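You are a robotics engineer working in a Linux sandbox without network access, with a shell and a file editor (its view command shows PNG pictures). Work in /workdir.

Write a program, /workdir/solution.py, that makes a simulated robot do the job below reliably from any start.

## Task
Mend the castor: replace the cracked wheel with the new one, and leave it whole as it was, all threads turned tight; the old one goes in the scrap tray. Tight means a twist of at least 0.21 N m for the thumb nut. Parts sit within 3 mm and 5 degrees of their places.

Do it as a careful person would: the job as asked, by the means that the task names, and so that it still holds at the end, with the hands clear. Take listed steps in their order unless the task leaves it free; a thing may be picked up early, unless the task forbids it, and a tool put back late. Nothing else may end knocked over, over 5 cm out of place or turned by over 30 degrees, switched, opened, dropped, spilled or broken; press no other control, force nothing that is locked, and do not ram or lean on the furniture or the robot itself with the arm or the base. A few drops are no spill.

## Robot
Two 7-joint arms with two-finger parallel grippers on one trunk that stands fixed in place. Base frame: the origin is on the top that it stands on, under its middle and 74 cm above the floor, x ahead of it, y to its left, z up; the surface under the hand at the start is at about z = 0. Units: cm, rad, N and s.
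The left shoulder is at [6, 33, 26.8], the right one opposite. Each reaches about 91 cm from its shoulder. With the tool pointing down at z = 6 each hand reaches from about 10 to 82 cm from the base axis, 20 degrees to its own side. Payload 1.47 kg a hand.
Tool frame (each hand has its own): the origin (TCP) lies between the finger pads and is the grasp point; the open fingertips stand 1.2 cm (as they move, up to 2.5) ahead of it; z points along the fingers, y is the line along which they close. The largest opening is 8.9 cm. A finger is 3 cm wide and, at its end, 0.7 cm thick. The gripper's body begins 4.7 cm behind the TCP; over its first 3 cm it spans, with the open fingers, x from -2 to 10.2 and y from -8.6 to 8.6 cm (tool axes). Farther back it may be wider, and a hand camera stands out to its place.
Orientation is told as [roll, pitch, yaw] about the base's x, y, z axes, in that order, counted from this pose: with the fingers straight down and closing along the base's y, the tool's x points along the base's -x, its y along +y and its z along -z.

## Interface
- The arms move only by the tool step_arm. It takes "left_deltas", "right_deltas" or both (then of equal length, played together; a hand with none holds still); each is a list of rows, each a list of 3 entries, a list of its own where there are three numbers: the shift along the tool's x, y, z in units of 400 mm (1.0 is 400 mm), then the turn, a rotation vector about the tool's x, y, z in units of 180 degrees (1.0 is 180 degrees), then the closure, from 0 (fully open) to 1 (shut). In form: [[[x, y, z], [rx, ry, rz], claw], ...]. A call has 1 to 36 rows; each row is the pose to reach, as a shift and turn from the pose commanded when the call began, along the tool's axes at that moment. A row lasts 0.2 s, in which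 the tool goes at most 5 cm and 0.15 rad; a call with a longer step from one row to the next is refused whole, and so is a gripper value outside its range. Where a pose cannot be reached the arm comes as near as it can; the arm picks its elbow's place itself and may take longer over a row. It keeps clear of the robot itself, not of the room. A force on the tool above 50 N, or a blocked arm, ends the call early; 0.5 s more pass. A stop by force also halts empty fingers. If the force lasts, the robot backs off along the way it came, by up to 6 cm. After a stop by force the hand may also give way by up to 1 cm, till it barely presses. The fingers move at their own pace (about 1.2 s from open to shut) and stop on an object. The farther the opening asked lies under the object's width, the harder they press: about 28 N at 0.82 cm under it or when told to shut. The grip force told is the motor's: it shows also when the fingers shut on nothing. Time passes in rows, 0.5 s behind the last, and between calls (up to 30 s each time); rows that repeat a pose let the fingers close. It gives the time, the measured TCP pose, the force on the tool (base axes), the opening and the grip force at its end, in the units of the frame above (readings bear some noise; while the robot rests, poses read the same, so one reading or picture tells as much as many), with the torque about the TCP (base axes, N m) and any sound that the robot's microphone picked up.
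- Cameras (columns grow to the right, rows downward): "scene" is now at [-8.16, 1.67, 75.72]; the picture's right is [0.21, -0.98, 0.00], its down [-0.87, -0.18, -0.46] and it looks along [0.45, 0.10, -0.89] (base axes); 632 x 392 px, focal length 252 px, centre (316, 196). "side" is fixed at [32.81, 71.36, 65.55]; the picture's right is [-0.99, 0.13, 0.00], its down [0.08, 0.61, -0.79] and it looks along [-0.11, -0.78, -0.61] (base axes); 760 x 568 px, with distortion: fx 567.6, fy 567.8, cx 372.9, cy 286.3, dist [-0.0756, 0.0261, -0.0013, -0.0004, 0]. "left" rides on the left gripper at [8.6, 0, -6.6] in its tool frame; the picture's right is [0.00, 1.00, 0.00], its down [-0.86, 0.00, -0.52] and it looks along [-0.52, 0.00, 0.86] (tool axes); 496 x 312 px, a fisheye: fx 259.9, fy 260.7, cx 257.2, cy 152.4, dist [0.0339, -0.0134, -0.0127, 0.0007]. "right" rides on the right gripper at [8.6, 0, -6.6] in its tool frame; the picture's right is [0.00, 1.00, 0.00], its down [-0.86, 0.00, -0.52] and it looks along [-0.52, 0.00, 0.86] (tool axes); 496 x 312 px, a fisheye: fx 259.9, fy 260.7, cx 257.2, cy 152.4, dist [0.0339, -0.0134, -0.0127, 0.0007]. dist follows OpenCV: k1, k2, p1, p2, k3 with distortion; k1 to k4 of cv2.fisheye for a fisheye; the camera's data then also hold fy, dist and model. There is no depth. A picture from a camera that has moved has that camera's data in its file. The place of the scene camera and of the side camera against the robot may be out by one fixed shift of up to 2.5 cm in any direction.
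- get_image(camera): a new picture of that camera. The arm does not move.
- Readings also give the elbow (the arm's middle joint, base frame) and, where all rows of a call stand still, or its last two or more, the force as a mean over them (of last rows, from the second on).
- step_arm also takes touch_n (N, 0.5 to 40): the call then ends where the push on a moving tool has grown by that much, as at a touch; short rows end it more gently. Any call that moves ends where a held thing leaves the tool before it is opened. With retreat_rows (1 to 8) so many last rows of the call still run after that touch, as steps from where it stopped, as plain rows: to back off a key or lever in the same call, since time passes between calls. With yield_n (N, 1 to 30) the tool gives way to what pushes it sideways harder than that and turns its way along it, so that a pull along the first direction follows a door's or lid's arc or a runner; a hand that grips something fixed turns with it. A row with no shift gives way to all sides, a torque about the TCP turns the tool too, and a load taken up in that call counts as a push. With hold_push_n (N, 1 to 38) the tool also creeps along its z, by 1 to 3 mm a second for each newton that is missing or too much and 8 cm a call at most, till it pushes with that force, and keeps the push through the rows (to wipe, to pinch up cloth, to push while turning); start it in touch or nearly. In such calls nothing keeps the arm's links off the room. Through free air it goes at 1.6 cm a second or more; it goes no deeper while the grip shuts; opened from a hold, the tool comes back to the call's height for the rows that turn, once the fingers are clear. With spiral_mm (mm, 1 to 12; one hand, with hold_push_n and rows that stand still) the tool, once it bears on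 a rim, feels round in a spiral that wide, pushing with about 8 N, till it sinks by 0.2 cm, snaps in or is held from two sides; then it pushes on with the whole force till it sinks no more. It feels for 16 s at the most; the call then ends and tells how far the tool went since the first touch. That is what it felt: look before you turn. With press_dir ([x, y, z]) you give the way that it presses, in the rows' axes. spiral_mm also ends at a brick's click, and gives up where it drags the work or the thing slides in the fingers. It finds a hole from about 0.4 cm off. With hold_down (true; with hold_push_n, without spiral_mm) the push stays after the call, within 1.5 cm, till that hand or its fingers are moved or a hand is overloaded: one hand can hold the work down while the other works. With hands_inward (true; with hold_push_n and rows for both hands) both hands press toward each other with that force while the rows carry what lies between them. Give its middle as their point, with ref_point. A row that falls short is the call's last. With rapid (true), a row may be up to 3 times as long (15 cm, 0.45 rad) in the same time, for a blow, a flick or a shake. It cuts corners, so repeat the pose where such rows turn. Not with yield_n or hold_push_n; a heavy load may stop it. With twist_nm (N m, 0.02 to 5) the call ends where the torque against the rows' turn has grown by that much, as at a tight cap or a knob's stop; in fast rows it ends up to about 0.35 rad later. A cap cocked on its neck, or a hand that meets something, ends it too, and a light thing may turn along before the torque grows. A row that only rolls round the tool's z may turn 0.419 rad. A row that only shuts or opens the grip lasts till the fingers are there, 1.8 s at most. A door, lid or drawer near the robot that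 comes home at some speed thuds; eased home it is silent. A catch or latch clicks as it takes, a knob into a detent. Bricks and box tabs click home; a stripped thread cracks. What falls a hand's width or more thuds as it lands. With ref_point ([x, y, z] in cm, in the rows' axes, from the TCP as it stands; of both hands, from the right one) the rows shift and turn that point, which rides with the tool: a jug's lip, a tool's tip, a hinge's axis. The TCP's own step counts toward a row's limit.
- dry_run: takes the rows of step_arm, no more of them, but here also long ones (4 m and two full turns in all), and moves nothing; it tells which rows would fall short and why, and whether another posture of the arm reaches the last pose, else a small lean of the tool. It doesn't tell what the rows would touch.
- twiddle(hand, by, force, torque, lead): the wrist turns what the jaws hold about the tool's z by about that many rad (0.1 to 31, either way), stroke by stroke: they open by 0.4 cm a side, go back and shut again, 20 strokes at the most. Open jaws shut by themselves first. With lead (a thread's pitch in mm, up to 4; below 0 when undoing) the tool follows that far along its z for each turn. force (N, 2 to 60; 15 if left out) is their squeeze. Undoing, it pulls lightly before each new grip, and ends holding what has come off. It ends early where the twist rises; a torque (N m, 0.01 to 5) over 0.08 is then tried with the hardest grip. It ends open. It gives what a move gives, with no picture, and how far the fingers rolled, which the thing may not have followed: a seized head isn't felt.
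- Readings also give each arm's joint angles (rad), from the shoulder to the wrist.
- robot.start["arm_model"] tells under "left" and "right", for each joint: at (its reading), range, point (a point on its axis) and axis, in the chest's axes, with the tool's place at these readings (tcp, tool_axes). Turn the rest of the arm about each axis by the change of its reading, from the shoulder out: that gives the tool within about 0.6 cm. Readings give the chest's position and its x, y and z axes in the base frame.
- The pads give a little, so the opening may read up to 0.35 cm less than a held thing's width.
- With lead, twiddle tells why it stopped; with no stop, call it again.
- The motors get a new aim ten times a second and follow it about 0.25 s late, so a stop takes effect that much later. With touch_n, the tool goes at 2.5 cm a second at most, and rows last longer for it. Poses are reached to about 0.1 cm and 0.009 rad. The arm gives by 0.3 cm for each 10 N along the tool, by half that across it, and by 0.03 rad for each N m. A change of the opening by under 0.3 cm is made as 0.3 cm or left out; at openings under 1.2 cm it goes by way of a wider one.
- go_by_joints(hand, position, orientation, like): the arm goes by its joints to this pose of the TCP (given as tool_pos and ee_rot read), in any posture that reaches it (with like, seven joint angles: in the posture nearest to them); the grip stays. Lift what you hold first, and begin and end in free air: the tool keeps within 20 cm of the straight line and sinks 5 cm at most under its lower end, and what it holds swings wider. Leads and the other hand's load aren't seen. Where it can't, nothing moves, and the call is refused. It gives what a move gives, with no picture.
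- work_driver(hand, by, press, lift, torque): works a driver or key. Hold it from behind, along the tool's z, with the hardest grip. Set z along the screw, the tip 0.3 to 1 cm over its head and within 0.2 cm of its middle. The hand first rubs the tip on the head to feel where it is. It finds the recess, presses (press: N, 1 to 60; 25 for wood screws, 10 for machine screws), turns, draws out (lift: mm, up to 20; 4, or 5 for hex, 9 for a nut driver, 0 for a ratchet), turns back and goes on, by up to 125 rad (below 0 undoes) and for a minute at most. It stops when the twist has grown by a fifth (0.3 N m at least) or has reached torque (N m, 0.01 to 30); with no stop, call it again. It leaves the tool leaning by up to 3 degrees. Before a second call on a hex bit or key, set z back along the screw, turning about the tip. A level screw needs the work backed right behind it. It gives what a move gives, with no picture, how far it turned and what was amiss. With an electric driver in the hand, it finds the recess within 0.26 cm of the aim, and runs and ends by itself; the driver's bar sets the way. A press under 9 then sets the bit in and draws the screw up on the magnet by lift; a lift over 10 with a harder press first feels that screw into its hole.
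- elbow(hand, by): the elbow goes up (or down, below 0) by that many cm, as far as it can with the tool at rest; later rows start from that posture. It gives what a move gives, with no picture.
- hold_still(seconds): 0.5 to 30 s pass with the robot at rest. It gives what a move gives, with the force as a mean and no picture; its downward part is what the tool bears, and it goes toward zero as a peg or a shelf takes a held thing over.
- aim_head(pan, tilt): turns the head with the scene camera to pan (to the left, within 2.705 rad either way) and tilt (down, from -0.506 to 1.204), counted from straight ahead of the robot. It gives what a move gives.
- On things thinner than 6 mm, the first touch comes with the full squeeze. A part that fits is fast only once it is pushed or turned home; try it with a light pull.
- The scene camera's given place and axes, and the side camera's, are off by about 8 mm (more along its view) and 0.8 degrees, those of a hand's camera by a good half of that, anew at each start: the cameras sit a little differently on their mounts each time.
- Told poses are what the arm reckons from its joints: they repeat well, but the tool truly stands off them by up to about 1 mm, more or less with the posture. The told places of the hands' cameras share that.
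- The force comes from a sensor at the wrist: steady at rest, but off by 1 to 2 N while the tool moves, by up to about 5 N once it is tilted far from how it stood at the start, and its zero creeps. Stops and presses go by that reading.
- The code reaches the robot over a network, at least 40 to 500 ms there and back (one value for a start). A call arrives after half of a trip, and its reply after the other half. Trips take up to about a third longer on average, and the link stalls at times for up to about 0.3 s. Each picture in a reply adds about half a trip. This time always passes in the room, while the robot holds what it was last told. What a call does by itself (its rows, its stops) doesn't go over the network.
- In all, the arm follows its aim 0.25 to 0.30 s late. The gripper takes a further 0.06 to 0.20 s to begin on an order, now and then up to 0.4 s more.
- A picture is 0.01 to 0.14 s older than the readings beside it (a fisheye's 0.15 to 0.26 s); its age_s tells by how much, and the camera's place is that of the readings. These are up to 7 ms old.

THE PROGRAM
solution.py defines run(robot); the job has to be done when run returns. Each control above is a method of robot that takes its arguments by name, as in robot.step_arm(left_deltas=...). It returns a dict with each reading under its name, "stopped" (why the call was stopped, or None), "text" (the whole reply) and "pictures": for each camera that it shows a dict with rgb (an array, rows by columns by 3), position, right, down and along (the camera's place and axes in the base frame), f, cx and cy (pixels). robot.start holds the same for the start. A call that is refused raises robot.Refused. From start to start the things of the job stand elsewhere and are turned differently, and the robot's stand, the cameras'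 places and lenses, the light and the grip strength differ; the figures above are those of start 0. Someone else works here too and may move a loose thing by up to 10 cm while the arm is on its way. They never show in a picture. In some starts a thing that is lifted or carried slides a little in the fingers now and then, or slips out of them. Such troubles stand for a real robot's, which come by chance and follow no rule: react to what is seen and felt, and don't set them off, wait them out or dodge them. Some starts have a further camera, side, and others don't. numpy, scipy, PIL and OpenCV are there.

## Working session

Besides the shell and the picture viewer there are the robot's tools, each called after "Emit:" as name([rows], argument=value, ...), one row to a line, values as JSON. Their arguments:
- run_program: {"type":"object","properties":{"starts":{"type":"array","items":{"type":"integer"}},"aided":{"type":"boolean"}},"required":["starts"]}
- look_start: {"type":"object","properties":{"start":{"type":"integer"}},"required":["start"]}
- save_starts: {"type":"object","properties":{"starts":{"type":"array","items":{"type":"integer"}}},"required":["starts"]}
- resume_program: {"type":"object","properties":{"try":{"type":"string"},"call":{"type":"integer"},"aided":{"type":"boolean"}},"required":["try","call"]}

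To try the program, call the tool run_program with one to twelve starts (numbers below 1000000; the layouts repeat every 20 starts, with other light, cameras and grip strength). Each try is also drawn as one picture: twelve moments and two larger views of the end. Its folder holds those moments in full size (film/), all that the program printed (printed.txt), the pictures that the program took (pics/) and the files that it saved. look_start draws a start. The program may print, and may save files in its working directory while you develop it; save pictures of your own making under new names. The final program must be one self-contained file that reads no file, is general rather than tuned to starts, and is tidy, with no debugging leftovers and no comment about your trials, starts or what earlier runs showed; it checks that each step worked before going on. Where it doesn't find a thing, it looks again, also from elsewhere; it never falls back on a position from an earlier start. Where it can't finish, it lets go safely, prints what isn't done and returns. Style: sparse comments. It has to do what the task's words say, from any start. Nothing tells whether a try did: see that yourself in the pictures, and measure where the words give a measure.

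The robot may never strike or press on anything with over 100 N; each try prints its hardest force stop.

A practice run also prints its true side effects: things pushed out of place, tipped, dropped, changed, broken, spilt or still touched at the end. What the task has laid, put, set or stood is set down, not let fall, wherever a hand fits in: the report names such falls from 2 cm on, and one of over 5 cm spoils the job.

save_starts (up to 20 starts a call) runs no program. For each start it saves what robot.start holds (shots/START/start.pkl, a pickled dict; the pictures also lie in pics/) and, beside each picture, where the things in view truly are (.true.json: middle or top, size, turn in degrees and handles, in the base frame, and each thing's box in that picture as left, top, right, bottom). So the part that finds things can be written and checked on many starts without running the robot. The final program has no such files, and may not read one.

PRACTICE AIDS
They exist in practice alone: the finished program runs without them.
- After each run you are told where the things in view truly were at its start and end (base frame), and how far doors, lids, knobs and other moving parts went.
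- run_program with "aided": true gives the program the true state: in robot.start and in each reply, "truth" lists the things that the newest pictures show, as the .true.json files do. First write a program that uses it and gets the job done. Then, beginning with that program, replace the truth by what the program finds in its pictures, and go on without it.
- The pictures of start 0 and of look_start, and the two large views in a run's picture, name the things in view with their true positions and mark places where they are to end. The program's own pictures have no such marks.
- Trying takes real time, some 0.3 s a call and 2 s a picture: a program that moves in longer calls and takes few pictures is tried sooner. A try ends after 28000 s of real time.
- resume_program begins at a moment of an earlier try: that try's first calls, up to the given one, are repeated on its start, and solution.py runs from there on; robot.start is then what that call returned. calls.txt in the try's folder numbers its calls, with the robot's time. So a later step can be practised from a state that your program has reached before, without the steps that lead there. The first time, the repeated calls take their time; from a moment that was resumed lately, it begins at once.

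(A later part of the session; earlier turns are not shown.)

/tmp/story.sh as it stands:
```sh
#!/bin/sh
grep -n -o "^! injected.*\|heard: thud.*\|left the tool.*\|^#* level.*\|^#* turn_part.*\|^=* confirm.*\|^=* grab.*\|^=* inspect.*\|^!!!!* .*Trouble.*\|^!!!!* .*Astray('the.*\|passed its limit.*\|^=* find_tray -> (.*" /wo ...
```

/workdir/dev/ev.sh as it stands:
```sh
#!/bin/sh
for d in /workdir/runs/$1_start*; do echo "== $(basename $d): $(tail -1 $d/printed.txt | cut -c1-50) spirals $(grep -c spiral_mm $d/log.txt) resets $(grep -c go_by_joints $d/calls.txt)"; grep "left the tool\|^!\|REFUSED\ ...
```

Emit:
run_program(starts=[88,89,90,91,92,93,94,95,96,97,98,99])

```text
start 88: the program ran to its end; ended at 709 s after 339 calls; force stops 0; side effects: none; picture: runs/043_start88/film.png
truly, at the start (base frame, cm): new wheel middle [30.5, -24.9, 1.8], turned 114.0 degrees; thread guard middle [32.9, -4.9, 9.6], turned -90.0 degrees; thumb nut middle [32.9, -4.9, 10.9], turned -90.0 degrees; axle cap middle [32.9, -4.9, 12.8], turned -90.0 degrees; cracked wheel middle [32.9, -4.9, 7.2], turned -90.0 degrees; castor scrap top [32.9, 25.1, 0.4], turned -90.0 degrees; scrap tray middle [32.9, 25.1, 2.0], turned -90.0 degrees; leaflet middle [58.7, -6.4, 13.3], turned -88.0 degrees
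truly, at the end (base frame, cm): new wheel middle [32.9, -4.9, 7.2], turned 81.0 degrees; thread guard middle [32.9, -4.9, 9.6], turned 169.0 degrees; thumb nut middle [32.9, -4.9, 10.9], turned -154.0 degrees; axle cap middle [32.9, -4.9, 12.8], turned -123.0 degrees; cracked wheel middle [32.9, 24.8, 2.2], turned -85.0 degrees; castor scrap top [32.9, 25.1, 0.4], turned -90.0 degrees; leaflet middle [58.7, -6.4, 13.3], turned -88.0 degrees; scrap tray middle [32.9, 25.1, 2.0], turned -90.0 degrees
The castor is mended.

start 89: the program ran to its end; ended at 718 s after 357 calls; force stops 0; side effects: none; picture: runs/043_start89/film.png
truly, at the start (base frame, cm): new wheel middle [29.8, -26.0, 1.8], turned 66.0 degrees; thread guard middle [32.9, -4.9, 9.6], turned -90.0 degrees; thumb nut middle [32.9, -4.9, 10.9], turned -90.0 degrees; axle cap middle [32.9, -4.9, 12.8], turned -90.0 degrees; cracked wheel middle [32.9, -4.9, 7.2], turned -90.0 degrees; castor scrap top [32.9, 25.1, 0.4], turned -90.0 degrees; leaflet middle [59.3, -23.3, 13.3], turned -101.0 degrees; scrap tray middle [32.9, 25.1, 2.0], turned -90.0 degrees
truly, at the end (base frame, cm): new wheel middle [32.9, -4.9, 7.2], turned 78.0 degrees; thread guard middle [33.0, -4.9, 9.6], turned -146.0 degrees; thumb nut middle [32.9, -4.9, 10.9], turned -50.0 degrees; axle cap middle [32.9, -4.9, 12.8], turned -123.0 degrees; cracked wheel middle [33.3, 24.7, 2.2], turned -86.0 degrees; castor scrap top [33.0, 25.1, 0.4], turned -90.0 degrees; leaflet middle [59.3, -23.3, 13.3], turned -101.0 degrees; scrap tray middle [33.0, 25.1, 2.0], turned -90.0 degrees
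The castor is mended.

start 90: the program ran to its end; ended at 718 s after 318 calls; force stops 0; side effects: none; picture: runs/043_start90/film.png
truly, at the start (base frame, cm): new wheel middle [32.4, -10.3, 1.8], turned 144.0 degrees; thread guard middle [27.9, 5.1, 9.6], turned -90.0 degrees; thumb nut middle [27.9, 5.1, 10.9], turned -90.0 degrees; axle cap middle [27.9, 5.1, 12.8], turned -90.0 degrees; cracked wheel middle [27.9, 5.1, 7.2], turned -90.0 degrees; castor scrap top [27.9, 35.1, 0.4], turned -90.0 degrees; leaflet middle [53.2, -7.7, 13.3], turned -86.0 degrees; scrap tray middle [27.9, 35.1, 2.0], turned -90.0 degrees
truly, at the end (base frame, cm): new wheel middle [27.9, 5.2, 7.2], turned 128.0 degrees; thread guard middle [27.9, 5.1, 9.6], turned 157.0 degrees; thumb nut middle [27.9, 5.1, 10.9], turned -173.0 degrees; axle cap middle [27.9, 5.1, 12.8], turned -114.0 degrees; cracked wheel middle [27.9, 34.8, 2.2], turned -67.0 degrees; castor scrap top [27.9, 35.1, 0.4], turned -90.0 degrees; leaflet middle [53.2, -7.7, 13.3], turned -86.0 degrees; scrap tray middle [27.9, 35.1, 2.0], turned -90.0 degrees
The castor is mended.

start 91: the program ran to its end; ended at 764 s after 403 calls; force stops 0; side effects: none; picture: runs/043_start91/film.png
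truly, at the start (base frame, cm): new wheel middle [21.4, -26.7, 1.8], turned 51.0 degrees; thread guard middle [27.9, -9.9, 9.6], turned -90.0 degrees; thumb nut middle [27.9, -9.9, 10.9], turned -90.0 degrees; axle cap middle [27.9, -9.9, 12.8], turned -90.0 degrees; cracked wheel middle [27.9, -9.9, 7.2], turned -90.0 degrees; castor scrap top [27.9, 20.1, 0.4], turned -90.0 degrees; scrap tray middle [27.9, 20.1, 2.0], turned -90.0 degrees; leaflet middle [55.5, -27.0, 13.3], turned -91.0 degrees
truly, at the end (base frame, cm): new wheel middle [27.9, -9.9, 7.2], turned 52.0 degrees; thread guard middle [28.0, -9.9, 9.6], turned -145.0 degrees; thumb nut middle [27.9, -9.9, 10.9], turned -95.0 degrees; axle cap middle [27.9, -9.9, 12.8], turned -121.0 degrees; cracked wheel middle [28.0, 19.6, 2.2], turned -76.0 degrees; castor scrap top [27.9, 20.1, 0.4], turned -90.0 degrees; leaflet middle [55.5, -27.0, 13.3], turned -91.0 degrees; scrap tray middle [27.9, 20.1, 2.0], turned -90.0 degrees
Trying again: the new wheel left the fingers.
Trying again: the nut left the fingers.
The castor is mended.

start 92: the program ran to its end; ended at 620 s after 320 calls; force stops 0; side effects: none; picture: runs/043_start92/film.png
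truly, at the start (base frame, cm): new wheel middle [28.1, -27.6, 1.8], turned 8.0 degrees; thread guard middle [22.9, -4.9, 9.6], turned -90.0 degrees; thumb nut middle [22.9, -4.9, 10.9], turned -90.0 degrees; axle cap middle [22.9, -4.9, 12.8], turned -90.0 degrees; cracked wheel middle [22.9, -4.9, 7.2], turned -90.0 degrees; castor scrap top [22.9, 25.1, 0.4], turned -90.0 degrees; leaflet middle [52.2, -21.2, 13.3], turned -94.0 degrees; scrap tray middle [22.9, 25.1, 2.0], turned -90.0 degrees
truly, at the end (base frame, cm): new wheel middle [22.8, -4.9, 7.2], turned 57.0 degrees; thread guard middle [22.9, -4.9, 9.6], turned -101.0 degrees; thumb nut middle [22.9, -4.9, 10.9], turned -9.0 degrees; axle cap middle [22.9, -4.9, 12.8], turned -90.0 degrees; cracked wheel middle [22.8, 24.8, 2.2], turned -94.0 degrees; castor scrap top [22.9, 25.1, 0.4], turned -90.0 degrees; leaflet middle [52.2, -21.2, 13.3], turned -94.0 degrees; scrap tray middle [22.9, 25.1, 2.0], turned -90.0 degrees
The castor is mended.

start 93: the program ran to its end; ended at 689 s after 327 calls; force stops 0; side effects: none; picture: runs/043_start93/film.png
truly, at the start (base frame, cm): new wheel middle [37.4, -20.1, 1.8], turned -107.0 degrees; thread guard middle [32.9, -4.9, 9.6], turned -90.0 degrees; thumb nut middle [32.9, -4.9, 10.9], turned -90.0 degrees; axle cap middle [32.9, -4.9, 12.8], turned -90.0 degrees; cracked wheel middle [32.9, -4.9, 7.2], turned -90.0 degrees; castor scrap top [32.9, 25.1, 0.4], turned -90.0 degrees; scrap tray middle [32.9, 25.1, 2.0], turned -90.0 degrees; leaflet middle [60.9, -20.4, 13.3], turned -88.0 degrees
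truly, at the end (base frame, cm): new wheel middle [32.9, -4.9, 7.2], turned -103.0 degrees; thread guard middle [32.9, -4.8, 9.6], turned -146.0 degrees; thumb nut middle [32.9, -4.9, 10.9], turned -60.0 degrees; axle cap middle [32.9, -4.9, 12.8], turned -120.0 degrees; cracked wheel middle [32.8, 24.7, 2.2], turned -86.0 degrees; castor scrap top [32.9, 25.0, 0.4], turned -90.0 degrees; leaflet middle [60.9, -20.4, 13.3], turned -88.0 degrees; scrap tray middle [32.9, 25.0, 2.0], turned -90.0 degrees
The castor is mended.

start 94: the program ran to its end; ended at 753 s after 439 calls; force stops 0; side effects: none; picture: runs/043_start94/film.png
truly, at the start (base frame, cm): new wheel middle [13.1, -17.5, 1.8], turned 173.0 degrees; thread guard middle [32.9, 5.1, 9.6], turned -90.0 degrees; thumb nut middle [32.9, 5.1, 10.9], turned -90.0 degrees; axle cap middle [32.9, 5.1, 12.8], turned -90.0 degrees; cracked wheel middle [32.9, 5.1, 7.2], turned -90.0 degrees; castor scrap top [32.9, 35.1, 0.4], turned -90.0 degrees; scrap tray middle [32.9, 35.1, 2.0], turned -90.0 degrees; leaflet middle [53.8, -0.2, 13.3], turned -91.0 degrees
truly, at the end (base frame, cm): new wheel middle [32.9, 5.2, 7.2], turned 35.0 degrees; thread guard middle [32.8, 5.1, 9.6], turned -135.0 degrees; thumb nut middle [32.9, 5.1, 10.9], turned -76.0 degrees; axle cap middle [32.9, 5.1, 12.8], turned -126.0 degrees; cracked wheel middle [33.5, 35.1, 2.2], turned -84.0 degrees; castor scrap top [32.9, 35.1, 0.4], turned -90.0 degrees; leaflet middle [53.8, -0.2, 13.3], turned -91.0 degrees; scrap tray middle [32.9, 35.1, 2.0], turned -90.0 degrees
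Trying again: the new wheel left the fingers.
Trying again: the new wheel did not go on.
Trying again: the new wheel left the fingers.
Trying again: the cap is not as it was left.
The castor is mended.

start 95: the program ran to its end; ended at 769 s after 435 calls; force stops 0; side effects: none; picture: runs/043_start95/film.png
truly, at the start (base frame, cm): new wheel middle [20.7, -32.1, 1.8], turned 143.0 degrees; thread guard middle [27.9, 0.1, 9.6], turned -90.0 degrees; thumb nut middle [27.9, 0.1, 10.9], turned -90.0 degrees; axle cap middle [27.9, 0.1, 12.8], turned -90.0 degrees; cracked wheel middle [27.9, 0.1, 7.2], turned -90.0 degrees; castor scrap top [27.9, 30.1, 0.4], turned -90.0 degrees; leaflet middle [55.7, -6.0, 13.3], turned -88.0 degrees; scrap tray middle [27.9, 30.1, 2.0], turned -90.0 degrees
truly, at the end (base frame, cm): new wheel middle [27.9, 0.1, 7.2], turned 58.0 degrees; thread guard middle [27.9, 0.1, 9.6], turned -147.0 degrees; thumb nut middle [27.9, 0.1, 10.9], turned -21.0 degrees; axle cap middle [27.9, 0.1, 12.8], turned -56.0 degrees; cracked wheel middle [29.3, 29.6, 2.2], turned -65.0 degrees; castor scrap top [27.9, 30.1, 0.4], turned -90.0 degrees; leaflet middle [55.7, -6.0, 13.3], turned -88.0 degrees; scrap tray middle [27.9, 30.1, 2.0], turned -90.0 degrees
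Trying again: the new wheel left the fingers.
Trying again: the new wheel is not as it was left.
Trying again: the new wheel did not go on.
The castor is mended.

start 96: the program ran to its end; ended at 607 s after 327 calls; force stops 0; side effects: none; picture: runs/043_start96/film.png
truly, at the start (base frame, cm): new wheel middle [28.8, -25.8, 1.8], turned -156.0 degrees; thread guard middle [27.9, 0.1, 9.6], turned -90.0 degrees; thumb nut middle [27.9, 0.1, 10.9], turned -90.0 degrees; axle cap middle [27.9, 0.1, 12.8], turned -90.0 degrees; cracked wheel middle [27.9, 0.1, 7.2], turned -90.0 degrees; castor scrap top [27.9, 30.1, 0.4], turned -90.0 degrees; leaflet middle [54.2, -11.7, 13.3], turned -90.0 degrees; scrap tray middle [27.9, 30.1, 2.0], turned -90.0 degrees
truly, at the end (base frame, cm): new wheel middle [27.9, 0.1, 7.2], turned -146.0 degrees; thread guard middle [27.9, 0.1, 9.6], turned -146.0 degrees; thumb nut middle [27.9, 0.1, 10.9], turned -65.0 degrees; axle cap middle [27.9, 0.1, 12.8], turned -147.0 degrees; cracked wheel middle [28.5, 30.0, 2.2], turned -98.0 degrees; castor scrap top [27.9, 30.1, 0.4], turned -90.0 degrees; leaflet middle [54.2, -11.7, 13.3], turned -90.0 degrees; scrap tray middle [27.9, 30.1, 2.0], turned -90.0 degrees
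The castor is mended.

start 97: the program ran to its end; ended at 739 s after 358 calls; force stops 0; side effects: none; picture: runs/043_start97/film.png
truly, at the start (base frame, cm): new wheel middle [27.7, -23.5, 1.8], turned -149.0 degrees; thread guard middle [32.9, 0.1, 9.6], turned -90.0 degrees; thumb nut middle [32.9, 0.1, 10.9], turned -90.0 degrees; axle cap middle [32.9, 0.1, 12.8], turned -90.0 degrees; cracked wheel middle [32.9, 0.1, 7.2], turned -90.0 degrees; castor scrap top [32.9, 30.1, 0.4], turned -90.0 degrees; leaflet middle [58.0, -17.0, 13.3], turned -89.0 degrees; scrap tray middle [32.9, 30.1, 2.0], turned -90.0 degrees
truly, at the end (base frame, cm): new wheel middle [32.9, 0.1, 7.2], turned 157.0 degrees; thread guard middle [32.9, 0.1, 9.6], turned 159.0 degrees; thumb nut middle [32.9, 0.1, 10.9], turned -84.0 degrees; axle cap middle [32.9, 0.1, 12.8], turned -100.0 degrees; cracked wheel middle [33.2, 30.0, 2.2], turned -90.0 degrees; castor scrap top [32.9, 30.1, 0.4], turned -90.0 degrees; leaflet middle [58.0, -17.0, 13.3], turned -89.0 degrees; scrap tray middle [32.9, 30.1, 2.0], turned -90.0 degrees
Trying again: the new wheel is not as it was left.
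The castor is mended.

start 98: the program ran to its end; ended at 663 s after 319 calls; force stops 0; side effects: none; picture: runs/043_start98/film.png
truly, at the start (base frame, cm): new wheel middle [32.2, -25.8, 1.8], turned -115.0 degrees; thread guard middle [27.9, -9.9, 9.6], turned -90.0 degrees; thumb nut middle [27.9, -9.9, 10.9], turned -90.0 degrees; axle cap middle [27.9, -9.9, 12.8], turned -90.0 degrees; cracked wheel middle [27.9, -9.9, 7.2], turned -90.0 degrees; castor scrap top [27.9, 20.1, 0.4], turned -90.0 degrees; leaflet middle [52.5, -16.5, 13.3], turned -92.0 degrees; scrap tray middle [27.9, 20.1, 2.0], turned -90.0 degrees
truly, at the end (base frame, cm): new wheel middle [27.9, -9.9, 7.2], turned -126.0 degrees; thread guard middle [27.9, -9.9, 9.6], turned 168.0 degrees; thumb nut middle [27.9, -9.9, 10.9], turned -172.0 degrees; axle cap middle [27.9, -9.9, 12.8], turned 170.0 degrees; cracked wheel middle [28.5, 20.0, 2.2], turned -86.0 degrees; castor scrap top [27.9, 20.1, 0.4], turned -90.0 degrees; leaflet middle [52.5, -16.5, 13.3], turned -92.0 degrees; scrap tray middle [27.9, 20.1, 2.0], turned -90.0 degrees
The castor is mended.

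start 99: the program ran to its end; ended at 805 s after 373 calls; force stops 0; side effects: none; picture: runs/043_start99/film.png
truly, at the start (base frame, cm): new wheel middle [28.4, -5.8, 1.8], turned -103.0 degrees; thread guard middle [22.9, 10.1, 9.6], turned -90.0 degrees; thumb nut middle [22.9, 10.1, 10.9], turned -90.0 degrees; axle cap middle [22.9, 10.1, 12.8], turned -90.0 degrees; cracked wheel middle [22.9, 10.1, 7.2], turned -90.0 degrees; castor scrap top [22.9, 40.1, 0.4], turned -90.0 degrees; leaflet middle [49.4, -2.5, 13.3], turned -84.0 degrees; scrap tray middle [22.9, 40.1, 2.0], turned -90.0 degrees
truly, at the end (base frame, cm): new wheel middle [22.9, 10.1, 7.2], turned -89.0 degrees; thread guard middle [22.9, 10.2, 9.6], turned -81.0 degrees; thumb nut middle [22.9, 10.1, 10.9], turned -7.0 degrees; axle cap middle [22.9, 10.1, 12.8], turned 176.0 degrees; cracked wheel middle [22.8, 39.6, 2.2], turned -83.0 degrees; castor scrap top [22.9, 40.1, 0.4], turned -90.0 degrees; leaflet middle [49.4, -2.5, 13.3], turned -84.0 degrees; scrap tray middle [22.9, 40.1, 2.0], turned -90.0 degrees
Trying again: the guard left the fingers.
The castor is mended.
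```

```bash
cd /workdir; dev/ev.sh 043 160; for s in 94 95; do echo "== $s"; /tmp/story.sh 043_start$s; done;  for d in runs/043_*; do grep -B1 "= tighten -> True" $d/log.txt | grep -o "Mz=[^ ]*" | tr '\n' ' '; done; echo; n=$(grep -n "left the tool" runs/043_start95/log.txt | head -1 | cut -d: -f1); sed -n "$((n-3)),$((n+175))p" runs/043_start95/log.txt | grep -v "dry every\|pic \|gap=8.8" | sed -e 's/ j7=.* ez=[^ ]*//' | cut -c1-190
```

```text
== 043_start88: The castor is mended. spirals 2 resets 2
== 043_start89: The castor is mended. spirals 2 resets 2
== 043_start90: The castor is mended. spirals 1 resets 3
== 043_start91: The castor is mended. spirals 2 resets 2
  [168] t=327 n=15 p=[32.96, -24.55, 6.33] gap=0.0  : the held thing left the tool 
  [245] t=470 n=16 p=[42.99, 8.31, 6.07] gap=0.0  : the held thing left the tool 
== 043_start92: The castor is mended. spirals 3 resets 2
== 043_start93: The castor is mended. spirals 1 resets 2
== 043_start94: The castor is mended. spirals 1 resets 2
  [153] t=277 n=31 p=[16.45, -4.36, 7.58] gap=0.0  : the held thing left the tool 
  [203] t=360 n=21 p=[42.56, 41.57, 10.34] gap=0.0  : the held thing left the tool 
!!!! pick Astray('the cap is not as it was left')
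!!! take Astray('the cap is not as it was left')
== 043_start95: The castor is mended. spirals 1 resets 2
  [160] t=298 n=18 p=[29.33, -25.75, 9.87] gap=0.0  : the held thing left the tool 
!!!! pick Astray('the new wheel is not as it was left')
!!! take Astray('the new wheel is not as it was left')
== 043_start96: The castor is mended. spirals 3 resets 2
== 043_start97: The castor is mended. spirals 0 resets 2
!!!! pick Astray('the new wheel is not as it was left')
!!! take Astray('the new wheel is not as it was left')
== 043_start98: The castor is mended. spirals 2 resets 2
== 043_start99: The castor is mended. spirals 1 resets 2
  [140] t=298 n=15 p=[28.13, -19.06, 3.96] gap=3.17  : the held thing left the tool 
== 94
210:find_tray -> (view)
235:find_tray -> (view)
257:left the tool 
258:!!! set_down Astray('the new wheel left the fingers')
295:confirm -> ([ 14.27 -12.6 ],0.23,[-0.03  0.02  1.  ])
348:left the tool 
349:!!! slide_on Astray('the new wheel left the fingers')
386:confirm -> ([47.72 40.74],0.23,[-0.03  0.01  1.  ])
598:!!!! pick Astray('the cap is not as it was left')
599:!!! take Astray('the cap is not as it was left')
638:confirm -> ([ 25.93 -22.93],-0.30,[0. 0. 1.])
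658:inspect -> ([ 26.03 -23.06],[0. 0. 1.])
== 95
216:find_tray -> (view)
241:find_tray -> (view)
263:left the tool 
264:!!! slide_on Astray('the new wheel left the fingers')
301:confirm -> ([ 24.09 -29.8 ],0.18,[-0.03  0.02  1.  ])
345:!!!! pick Astray('the new wheel is not as it was left')
346:!!! take Astray('the new wheel is not as it was left')
389:confirm -> ([ 19.52 -34.15],0.27,[-0.   -0.01  1.  ])
Mz=0.37 Mz=0.41 Mz=0.36 Mz=0.4 Mz=0.36 Mz=0.4 Mz=0.34 Mz=0.4 Mz=0.37 Mz=0.41 Mz=0.34 Mz=0.34 
===== grasp -> True
### slide_on new wheel
  [160] t=298 n=18 p=[29.33, -25.75, 9.87] r=[0.002, -0.002, 2.448] F=[-0.1, 0.3, 0.1] Mz=-0.01 gap=0.0  stopped in row 6 (left hand): the held thing left the tool; the commanded pose is now
!!! slide_on Astray('the new wheel left the fingers')
### let_go 5.60
  [161] t=300 n=1 p=[29.33, -25.76, 9.87] r=[0.002, -0.002, 2.448] F=[0.1, 0.2, 0.2] Mz=-0.01 gap=5.64  
### take new wheel
#### retrieve new wheel
##### locate new wheel ()
###### views_round [ 29.33 -25.75] 22
====== views_round -> (view,view,view,view)
###### sweep (view,view,view,view) new wheel [ 29.33 -25.75] 32 0.25 (0.00,2.20,7.50,10.10,5.40) () red_look
====== sweep -> ([ 24.11 -29.7 ],0.00,1.31)
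###### confirm new wheel [ 24.11 -29.7 ] 0.00 ()
####### views_round [ 24.11 -29.7 ] 17.00
======= views_round -> (view,view,view,view)
====== confirm -> ([ 24.09 -29.8 ],0.18,[-0.03  0.02  1.  ])
===== locate -> ([ 24.09 -29.8 ],0.18,[-0.03  0.02  1.  ])
##### recover_wheel new wheel [ 24.09 -29.8 ] 0.18 [-0.03  0.02  1.  ]
===== recover_wheel -> True
#### pick new wheel
##### grips new wheel [ 24.09 -29.8 ]
===== grips -> ([ 24.09 -29.8    4.85   2.83   0.  ],[ 24.09 -29.8    4.85   1.26   0.  ])
##### approach new wheel [ 24.09 -29.8    4.85   2.83   0.  ]
  [187] t=334 n=13 p=[24.15, -29.75, 10.37] r=[-0.002, 0.003, 2.836] F=[0.2, 0.1, 0.5] Mz=-0.01 gap=5.6  
===== approach -> True
##### sweep (view) new wheel [ 24.09 -29.8 ] 3 0.08 (0.00)
===== sweep -> ([ 24.11 -29.81],0.00,0.98)
##### grasp new wheel [ 24.11 -29.81   4.85   2.83   0.  ]
  [189] t=338 n=12 p=[24.08, -29.84, 4.88] r=[0.0, -0.005, 2.837] F=[0.1, 0.3, 0.4] Mz=-0.01 gap=5.6 {'touch_n': 7} 
  [190] t=339 n=1 p=[24.08, -29.83, 4.89] r=[0.0, -0.005, 2.837] F=[0.1, 0.4, 0.4] Mz=-0.01 gap=0.0  
===== grasp -> False
  [191] t=341 n=1 p=[24.08, -29.83, 4.89] r=[0.0, -0.005, 2.837] F=[0.1, 0.3, 0.4] Mz=-0.01 gap=5.56  
##### grips new wheel [ 24.11 -29.81]
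===== grips -> ([ 24.11 -29.81   4.85   2.83   0.  ],[ 24.11 -29.81   4.85   1.26   0.  ])
##### approach new wheel [ 24.11 -29.81   4.85   2.83   0.  ]
  [193] t=343 n=4 p=[24.14, -29.75, 10.33] r=[0.0, 0.007, 2.827] F=[0.3, 0.1, 0.4] Mz=-0.01 gap=5.56  
===== approach -> True
##### sweep (view) new wheel [ 24.11 -29.81] 3 0.08 (0.00)
===== sweep -> ([ 21.41 -32.59],0.00,0.31)
##### views_round [ 24.11 -29.81] 10
===== views_round -> (view,view,view,view)
##### sweep (view,view,view,view) new wheel [ 24.11 -29.81] 3 0.08 (0.00)
===== sweep -> ([ 21.62 -32.3 ],0.00,0.31)
!!!! pick Astray('the new wheel is not as it was left')
!!! take Astray('the new wheel is not as it was left')
### let_go 5.60
  [207] t=360 n=1 p=[24.07, -29.88, 21.94] r=[0.002, 0.004, -0.511] F=[0.0, 0.4, 0.7] Mz=-0.01 gap=5.56  
### take new wheel
#### retrieve new wheel
##### locate new wheel ()
###### views_round [ 24.06 -29.88] 22
====== views_round -> (view,view,view,view)
###### sweep (view,view,view,view) new wheel [ 24.06 -29.88] 32 0.25 (0.00,2.20,7.50,10.10,5.40) () red_look
====== sweep -> ([ 19.52 -34.05],0.00,1.31)
###### confirm new wheel [ 19.52 -34.05] 0.00 ()
####### views_round [ 19.52 -34.05] 17.00
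  [220] dry left hand would fall short: row 3, 4 (row 3: the arm is stretched; short by 0.7 cm and 0.0 rad; no clear posture reaches the last pose from 
  [224] dry left hand would fall short: row 1, 2, 3, 4, 5, 6, 7, 8, 9, 10, 11, 12, 13 (row 1: the arm is stretched; short by 3.7 cm and 0.07 rad; no cle
  [225] dry left hand would fall short: row 1, 2, 3, 4, 5, 6, 7, 8, 9, 10, 11, 12, 13, 14, 15, 18, 19, 20, 21, 22, 23, 24 (row 1: the arm is stretched; 
======= views_round -> (view,view,view,view,view)
====== confirm -> ([ 19.52 -34.15],0.27,[-0.   -0.01  1.  ])
===== locate -> ([ 19.52 -34.15],0.27,[-0.   -0.01  1.  ])
##### recover_wheel new wheel [ 19.52 -34.15] 0.27 [-0.   -0.01  1.  ]
===== recover_wheel -> True
#### pick new wheel
##### grips new wheel [ 19.52 -34.15]
===== grips -> ([ 19.76 -33.99   5.18   3.73  -0.3 ])
##### approach new wheel [ 19.76 -33.99   5.18   3.73  -0.3 ]
  [239] t=402 n=23 p=[22.41, -28.73, 24.83] r=[-0.002, -0.002, 2.335] F=[0.1, 0.2, 0.4] Mz=-0.01 gap=5.56  
  [240] t=406 n=17 p=[21.13, -33.16, 10.48] r=[0.0, -0.299, -2.548] F=[0.2, 0.1, 0.5] Mz=-0.01 gap=5.56  
===== approach -> True
##### sweep (view) new wheel [ 19.52 -34.15] 3 0.08 (0.00)
===== sweep -> ([ 19.49 -34.11],0.00,0.94)
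##### grasp new wheel [ 19.73 -33.95   5.18   3.73  -0.3 ]
  [242] t=409 n=12 p=[19.69, -33.94, 5.15] r=[0.002, -0.298, -2.559] F=[0.3, 0.2, 0.3] Mz=-0.01 gap=5.56 {'touch_n': 7} 
  [243] t=410 n=1 p=[19.7, -33.93, 5.17] r=[0.002, -0.298, -2.557] F=[0.4, 0.1, 0.3] Mz=-0.02 gap=3.32  
===== grasp -> True
=== free_spot -> [52. 47.]
### set_down new wheel [52. 47.]
  [246] t=419 n=33 p=[42.41, 40.08, 10.23] r=[0.001, -0.298, -2.639] F=[0.2, 0.4, -1.2] Mz=0.0 gap=3.32  
  [247] t=420 n=5 p=[52.22, 47.06, 6.67] r=[0.002, -0.302, -2.648] F=[0.5, 0.4, -1.2] Mz=-0.01 gap=3.32  
  [248] t=423 n=16 p=[52.23, 47.11, 5.17] r=[0.0, -0.3, -2.648] F=[0.9, 0.5, 1.1] Mz=-0.02 gap=3.32 {'touch_n': 2.5} stopped in row 12 (left hand): the force on the tool changed by as much a
  [249] t=425 n=1 p=[52.23, 47.11, 5.17] r=[0.0, -0.3, -2.648] F=[0.5, 0.3, 0.4] Mz=-0.01 gap=5.6  
  [250] t=426 n=3 p=[52.18, 47.15, 9.15] r=[0.0, -0.299, -2.646] F=[0.6, 0.1, 0.2] Mz=-0.02 gap=5.6  
=== set_down -> True
### take new wheel
#### pick new wheel
##### grips new wheel [52. 47.]
===== grips -> ([52.   47.    4.85 -1.86  0.  ],[52.   47.    4.85 -3.44  0.  ])
##### approach new wheel [52.   47.    4.85 -1.86  0.  ]
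  [252] t=429 n=11 p=[52.07, 46.99, 10.37] r=[0.0, 0.0, -1.869] F=[0.4, 0.3, 0.6] Mz=-0.01 gap=5.6  
===== approach -> True
##### sweep (view) new wheel [52. 47.] 3 0.08 (0.00)
===== sweep -> ([51.97 46.91],0.00,0.99)
##### grasp new wheel [51.97 46.91  4.85 -1.86  0.  ]
  [254] t=432 n=12 p=[51.99, 46.94, 4.85] r=[0.0, 0.0, -1.862] F=[0.3, 0.5, 0.6] Mz=-0.01 gap=5.6 {'touch_n': 7} 
  [255] t=434 n=1 p=[51.99, 46.94, 4.83] r=[-0.002, 0.0, -1.862] F=[0.3, 0.5, 1.2] Mz=-0.01 gap=3.32  
===== grasp -> True
  [256] t=435 n=1 p=[51.99, 46.94, 4.82] r=[-0.002, 0.0, -1.862] F=[0.2, 0.4, 0.5] Mz=-0.01 gap=5.6  
  [257] t=438 n=12 p=[52.0, 46.85, 5.24] r=[-0.005, 0.002, 2.845] F=[0.3, 0.4, 0.4] Mz=-0.01 gap=5.6  
##### grasp new wheel [51.97 46.91  4.85 -3.44  0.  ]
  [258] t=439 n=1 p=[51.95, 46.92, 4.92] r=[0.004, 0.004, 2.848] F=[0.5, 0.6, 0.5] Mz=-0.01 gap=5.6 {'touch_n': 7} 
  [259] t=440 n=1 p=[51.9, 46.93, 4.87] r=[0.005, 0.004, 2.846] F=[0.3, 0.5, 0.6] Mz=-0.02 gap=3.32  
===== grasp -> True
```

Emit:
run_program(starts=[120,121,122,123,124,125,126,127,128,130,135,137])

```text
start 120: the program ran to its end; ended at 605 s after 313 calls; force stops 0; side effects: none; picture: runs/044_start120/film.png
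truly, at the start (base frame, cm): new wheel middle [30.7, -20.9, 1.8], turned 149.0 degrees; thread guard middle [32.9, -4.9, 9.6], turned -90.0 degrees; thumb nut middle [32.9, -4.9, 10.9], turned -90.0 degrees; axle cap middle [32.9, -4.9, 12.8], turned -90.0 degrees; cracked wheel middle [32.9, -4.9, 7.2], turned -90.0 degrees; castor scrap top [32.9, 25.1, 0.4], turned -90.0 degrees; leaflet middle [55.0, -25.1, 13.3], turned -80.0 degrees; scrap tray middle [32.9, 25.1, 2.0], turned -90.0 degrees
truly, at the end (base frame, cm): new wheel middle [32.9, -4.9, 7.2], turned 105.0 degrees; thread guard middle [32.9, -5.0, 9.6], turned 169.0 degrees; thumb nut middle [32.9, -4.9, 10.9], turned -104.0 degrees; axle cap middle [32.9, -4.9, 12.8], turned -123.0 degrees; cracked wheel middle [33.4, 24.8, 2.2], turned -86.0 degrees; castor scrap top [32.9, 25.1, 0.4], turned -90.0 degrees; leaflet middle [55.0, -25.1, 13.3], turned -80.0 degrees; scrap tray middle [32.9, 25.1, 2.0], turned -90.0 degrees
The castor is mended.

start 121: the program ran to its end; ended at 642 s after 337 calls; force stops 0; side effects: none; picture: runs/044_start121/film.png
truly, at the start (base frame, cm): new wheel middle [42.8, -23.0, 1.8], turned -162.0 degrees; thread guard middle [32.9, -4.9, 9.6], turned -90.0 degrees; thumb nut middle [32.9, -4.9, 10.9], turned -90.0 degrees; axle cap middle [32.9, -4.9, 12.8], turned -90.0 degrees; cracked wheel middle [32.9, -4.9, 7.2], turned -90.0 degrees; castor scrap top [32.9, 25.1, 0.4], turned -90.0 degrees; scrap tray middle [32.9, 25.1, 2.0], turned -90.0 degrees; leaflet middle [62.4, -17.5, 13.3], turned -90.0 degrees
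truly, at the end (base frame, cm): new wheel middle [32.9, -4.8, 7.2], turned -152.0 degrees; thread guard middle [32.9, -4.9, 9.6], turned -146.0 degrees; thumb nut middle [32.9, -4.9, 10.9], turned -31.0 degrees; axle cap middle [32.9, -4.9, 12.8], turned -77.0 degrees; cracked wheel middle [32.8, 25.2, 2.2], turned -86.0 degrees; castor scrap top [32.9, 25.1, 0.4], turned -90.0 degrees; leaflet middle [62.4, -17.5, 13.3], turned -90.0 degrees; scrap tray middle [32.9, 25.1, 2.0], turned -90.0 degrees
The castor is mended.

start 122: the program ran to its end; ended at 465 s after 224 calls; force stops 1, the hardest at 50 N; side effects: none; picture: runs/044_start122/film.png
truly, at the start (base frame, cm): new wheel middle [33.2, -20.5, 1.8], turned -167.0 degrees; thread guard middle [27.9, -4.9, 9.6], turned -90.0 degrees; thumb nut middle [27.9, -4.9, 10.9], turned -90.0 degrees; axle cap middle [27.9, -4.9, 12.8], turned -90.0 degrees; cracked wheel middle [27.9, -4.9, 7.2], turned -90.0 degrees; castor scrap top [27.9, 25.1, 0.4], turned -90.0 degrees; leaflet middle [56.4, -15.3, 13.3], turned -96.0 degrees; scrap tray middle [27.9, 25.1, 2.0], turned -90.0 degrees
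truly, at the end (base frame, cm): new wheel middle [27.8, -4.9, 7.2], turned -161.0 degrees; thread guard middle [27.9, -4.9, 9.6], turned -163.0 degrees; thumb nut middle [27.9, -4.9, 11.6], turned -51.0 degrees; axle cap middle [46.1, 20.0, 0.9], turned -90.0 degrees; cracked wheel middle [28.1, 24.8, 2.2], turned -107.0 degrees; castor scrap top [27.9, 25.1, 0.4], turned -90.0 degrees; leaflet middle [56.4, -15.3, 13.3], turned -96.0 degrees; scrap tray middle [27.9, 25.1, 2.0], turned -90.0 degrees
Stopped: stopped in row 2 (left hand): the force on the tool passed its limit at 50 N (the readings are from after the stop); the commanded pose is now the measured one. Not done: tighten the nut; press on the cap.

start 123: the program ran to its end; ended at 680 s after 344 calls; force stops 0; side effects: none; picture: runs/044_start123/film.png
truly, at the start (base frame, cm): new wheel middle [31.2, -38.5, 1.8], turned -40.0 degrees; thread guard middle [32.9, -4.9, 9.6], turned -90.0 degrees; thumb nut middle [32.9, -4.9, 10.9], turned -90.0 degrees; axle cap middle [32.9, -4.9, 12.8], turned -90.0 degrees; cracked wheel middle [32.9, -4.9, 7.2], turned -90.0 degrees; castor scrap top [32.9, 25.1, 0.4], turned -90.0 degrees; leaflet middle [55.2, -29.2, 13.3], turned -90.0 degrees; scrap tray middle [32.9, 25.1, 2.0], turned -90.0 degrees
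truly, at the end (base frame, cm): new wheel middle [32.9, -4.9, 7.2], turned -145.0 degrees; thread guard middle [32.9, -4.9, 9.6], turned 169.0 degrees; thumb nut middle [32.9, -4.9, 10.9], turned -96.0 degrees; axle cap middle [32.9, -4.9, 12.8], turned -146.0 degrees; cracked wheel middle [33.3, 24.8, 2.2], turned -85.0 degrees; castor scrap top [32.9, 25.2, 0.4], turned -90.0 degrees; leaflet middle [55.2, -29.2, 13.3], turned -90.0 degrees; scrap tray middle [32.9, 25.2, 2.0], turned -90.0 degrees
Trying again: the new wheel did not go on.
The castor is mended.

start 124: the program ran to its end; ended at 5 s after 5 calls; force stops 0; side effects: none; picture: runs/044_start124/film.png
truly, at the start (base frame, cm): new wheel middle [32.2, -22.6, 1.8], turned -144.0 degrees; thread guard middle [32.9, 10.1, 9.6], turned -90.0 degrees; thumb nut middle [32.9, 10.1, 10.9], turned -90.0 degrees; axle cap middle [32.9, 10.1, 12.8], turned -90.0 degrees; cracked wheel middle [32.9, 10.1, 7.2], turned -90.0 degrees; castor scrap top [32.9, 40.1, 0.4], turned -90.0 degrees; leaflet middle [59.3, -2.4, 13.3], turned -82.0 degrees; scrap tray middle [32.9, 40.1, 2.0], turned -90.0 degrees
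truly, at the end (base frame, cm): new wheel middle [32.2, -22.6, 1.8], turned -144.0 degrees; thread guard middle [32.9, 10.1, 9.6], turned -90.0 degrees; thumb nut middle [32.9, 10.1, 10.9], turned -90.0 degrees; axle cap middle [32.9, 10.1, 12.8], turned -90.0 degrees; cracked wheel middle [32.9, 10.1, 7.2], turned -90.0 degrees; castor scrap top [32.9, 40.1, 0.4], turned -90.0 degrees; leaflet middle [59.3, -2.4, 13.3], turned -82.0 degrees
Stopped: it found no way there; nothing moved. Not done: find the castor; pull off the cap; undo the nut; take off the guard; put the cracked wheel in the tray; fit the new wheel; fit the guard; tighten the nut; press on the cap.

start 125: the program ran to its end; ended at 877 s after 421 calls; force stops 0; side effects: none; picture: runs/044_start125/film.png
truly, at the start (base frame, cm): new wheel middle [12.0, -14.4, 1.8], turned 117.0 degrees; thread guard middle [27.9, -4.9, 9.6], turned -90.0 degrees; thumb nut middle [27.9, -4.9, 10.9], turned -90.0 degrees; axle cap middle [27.9, -4.9, 12.8], turned -90.0 degrees; cracked wheel middle [27.9, -4.9, 7.2], turned -90.0 degrees; castor scrap top [27.9, 25.1, 0.4], turned -90.0 degrees; leaflet middle [50.2, -22.9, 13.3], turned -92.0 degrees; scrap tray middle [27.9, 25.1, 2.0], turned -90.0 degrees
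truly, at the end (base frame, cm): new wheel middle [27.9, -4.9, 7.2], turned 54.0 degrees; thread guard middle [28.0, -4.9, 9.6], turned 152.0 degrees; thumb nut middle [27.9, -4.9, 10.9], turned -47.0 degrees; axle cap middle [27.9, -4.9, 12.8], turned -177.0 degrees; cracked wheel middle [28.0, 24.8, 2.2], turned -80.0 degrees; castor scrap top [27.9, 25.1, 0.4], turned -90.0 degrees; leaflet middle [50.2, -22.9, 13.3], turned -92.0 degrees; scrap tray middle [27.9, 25.1, 2.0], turned -90.0 degrees
Trying again: the new wheel did not go on.
Trying again: the new wheel did not go on.
Trying again: the guard is not as it was left.
The castor is mended.

start 126: the program ran to its end; ended at 642 s after 322 calls; force stops 0; side effects: none; picture: runs/044_start126/film.png
truly, at the start (base frame, cm): new wheel middle [36.8, -16.4, 1.8], turned -138.0 degrees; thread guard middle [32.9, 5.1, 9.6], turned -90.0 degrees; thumb nut middle [32.9, 5.1, 10.9], turned -90.0 degrees; axle cap middle [32.9, 5.1, 12.8], turned -90.0 degrees; cracked wheel middle [32.9, 5.1, 7.2], turned -90.0 degrees; castor scrap top [32.9, 35.1, 0.4], turned -90.0 degrees; leaflet middle [63.3, -12.1, 13.3], turned -90.0 degrees; scrap tray middle [32.9, 35.1, 2.0], turned -90.0 degrees
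truly, at the end (base frame, cm): new wheel middle [33.0, 5.1, 7.2], turned -126.0 degrees; thread guard middle [32.9, 5.2, 9.6], turned -123.0 degrees; thumb nut middle [32.9, 5.1, 10.9], turned -70.0 degrees; axle cap middle [32.9, 5.1, 12.8], turned -68.0 degrees; cracked wheel middle [33.2, 34.9, 2.2], turned -85.0 degrees; castor scrap top [32.9, 35.1, 0.4], turned -90.0 degrees; leaflet middle [63.3, -12.1, 13.3], turned -90.0 degrees; scrap tray middle [32.9, 35.1, 2.0], turned -90.0 degrees
The castor is mended.

start 127: the program ran to its end; ended at 738 s after 332 calls; force stops 0; side effects: none; picture: runs/044_start127/film.png
truly, at the start (base frame, cm): new wheel middle [16.1, -6.6, 1.8], turned 82.0 degrees; thread guard middle [27.9, 5.1, 9.6], turned -90.0 degrees; thumb nut middle [27.9, 5.1, 10.9], turned -90.0 degrees; axle cap middle [27.9, 5.1, 12.8], turned -90.0 degrees; cracked wheel middle [27.9, 5.1, 7.2], turned -90.0 degrees; castor scrap top [27.9, 35.1, 0.4], turned -90.0 degrees; leaflet middle [51.1, -5.3, 13.3], turned -90.0 degrees; scrap tray middle [27.9, 35.1, 2.0], turned -90.0 degrees
truly, at the end (base frame, cm): new wheel middle [27.9, 5.1, 7.2], turned -52.0 degrees; thread guard middle [28.0, 5.1, 9.6], turned -125.0 degrees; thumb nut middle [27.9, 5.1, 10.9], turned 174.0 degrees; axle cap middle [27.9, 5.1, 12.8], turned -143.0 degrees; cracked wheel middle [28.0, 34.7, 2.2], turned -55.0 degrees; castor scrap top [27.9, 35.1, 0.4], turned -90.0 degrees; leaflet middle [51.1, -5.3, 13.3], turned -90.0 degrees; scrap tray middle [27.9, 35.1, 2.0], turned -90.0 degrees
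Trying again: the new wheel did not go on.
The castor is mended.

start 128: the program ran to its end; ended at 627 s after 319 calls; force stops 0; side effects: none; picture: runs/044_start128/film.png
truly, at the start (base frame, cm): new wheel middle [30.6, -24.9, 1.8], turned 114.0 degrees; thread guard middle [32.9, -4.9, 9.6], turned -90.0 degrees; thumb nut middle [32.9, -4.9, 10.9], turned -90.0 degrees; axle cap middle [32.9, -4.9, 12.8], turned -90.0 degrees; cracked wheel middle [32.9, -4.9, 7.2], turned -90.0 degrees; castor scrap top [32.9, 25.1, 0.4], turned -90.0 degrees; scrap tray middle [32.9, 25.1, 2.0], turned -90.0 degrees; leaflet middle [58.7, -6.4, 13.3], turned -88.0 degrees
truly, at the end (base frame, cm): new wheel middle [32.9, -4.9, 7.2], turned 126.0 degrees; thread guard middle [32.9, -4.9, 9.6], turned -146.0 degrees; thumb nut middle [32.9, -4.9, 10.9], turned -63.0 degrees; axle cap middle [32.9, -4.9, 12.8], turned -78.0 degrees; cracked wheel middle [33.1, 24.8, 2.2], turned -86.0 degrees; castor scrap top [32.9, 25.1, 0.4], turned -90.0 degrees; leaflet middle [58.7, -6.4, 13.3], turned -88.0 degrees; scrap tray middle [32.9, 25.1, 2.0], turned -90.0 degrees
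The castor is mended.

start 130: the program ran to its end; ended at 584 s after 301 calls; force stops 0; side effects: none; picture: runs/044_start130/film.png
truly, at the start (base frame, cm): new wheel middle [32.4, -10.3, 1.8], turned 144.0 degrees; thread guard middle [27.9, 5.1, 9.6], turned -90.0 degrees; thumb nut middle [27.9, 5.1, 10.9], turned -90.0 degrees; axle cap middle [27.9, 5.1, 12.8], turned -90.0 degrees; cracked wheel middle [27.9, 5.1, 7.2], turned -90.0 degrees; castor scrap top [27.9, 35.1, 0.4], turned -90.0 degrees; scrap tray middle [27.9, 35.1, 2.0], turned -90.0 degrees; leaflet middle [53.2, -7.7, 13.3], turned -86.0 degrees
truly, at the end (base frame, cm): new wheel middle [27.9, 5.2, 7.2], turned 118.0 degrees; thread guard middle [27.9, 5.1, 9.6], turned -156.0 degrees; thumb nut middle [27.9, 5.1, 10.9], turned 176.0 degrees; axle cap middle [27.9, 5.1, 12.8], turned -157.0 degrees; cracked wheel middle [28.0, 35.3, 2.2], turned -44.0 degrees; castor scrap top [27.9, 35.1, 0.4], turned -90.0 degrees; leaflet middle [53.2, -7.7, 13.3], turned -86.0 degrees; scrap tray middle [27.9, 35.1, 2.0], turned -90.0 degrees
The castor is mended.

start 135: the program ran to its end; ended at 565 s after 300 calls; force stops 0; side effects: none; picture: runs/044_start135/film.png
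truly, at the start (base frame, cm): new wheel middle [20.7, -32.1, 1.8], turned 143.0 degrees; thread guard middle [27.9, 0.1, 9.6], turned -90.0 degrees; thumb nut middle [27.9, 0.1, 10.9], turned -90.0 degrees; axle cap middle [27.9, 0.1, 12.8], turned -90.0 degrees; cracked wheel middle [27.9, 0.1, 7.2], turned -90.0 degrees; castor scrap top [27.9, 30.1, 0.4], turned -90.0 degrees; scrap tray middle [27.9, 30.1, 2.0], turned -90.0 degrees; leaflet middle [55.7, -6.0, 13.3], turned -88.0 degrees
truly, at the end (base frame, cm): new wheel middle [27.9, 0.1, 7.2], turned 73.0 degrees; thread guard middle [27.9, 0.1, 9.6], turned -165.0 degrees; thumb nut middle [27.9, 0.1, 10.9], turned -55.0 degrees; axle cap middle [27.9, 0.1, 12.8], turned -79.0 degrees; cracked wheel middle [28.1, 30.0, 2.2], turned -100.0 degrees; castor scrap top [27.9, 30.1, 0.4], turned -90.0 degrees; leaflet middle [55.7, -6.0, 13.3], turned -88.0 degrees; scrap tray middle [27.9, 30.1, 2.0], turned -90.0 degrees
The castor is mended.

start 137: the program ran to its end; ended at 593 s after 318 calls; force stops 0; side effects: none; picture: runs/044_start137/film.png
truly, at the start (base frame, cm): new wheel middle [27.7, -23.5, 1.8], turned -149.0 degrees; thread guard middle [32.9, 0.1, 9.6], turned -90.0 degrees; thumb nut middle [32.9, 0.1, 10.9], turned -90.0 degrees; axle cap middle [32.9, 0.1, 12.8], turned -90.0 degrees; cracked wheel middle [32.9, 0.1, 7.2], turned -90.0 degrees; castor scrap top [32.9, 30.1, 0.4], turned -90.0 degrees; leaflet middle [58.0, -17.0, 13.3], turned -89.0 degrees; scrap tray middle [32.9, 30.1, 2.0], turned -90.0 degrees
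truly, at the end (base frame, cm): new wheel middle [32.9, 0.2, 7.2], turned 174.0 degrees; thread guard middle [32.9, 0.1, 9.6], turned 169.0 degrees; thumb nut middle [32.9, 0.1, 10.9], turned -72.0 degrees; axle cap middle [32.9, 0.1, 12.8], turned -89.0 degrees; cracked wheel middle [32.9, 30.0, 2.2], turned -91.0 degrees; castor scrap top [32.9, 30.1, 0.4], turned -90.0 degrees; leaflet middle [58.0, -17.0, 13.3], turned -89.0 degrees; scrap tray middle [32.9, 30.1, 2.0], turned -90.0 degrees
The castor is mended.
```

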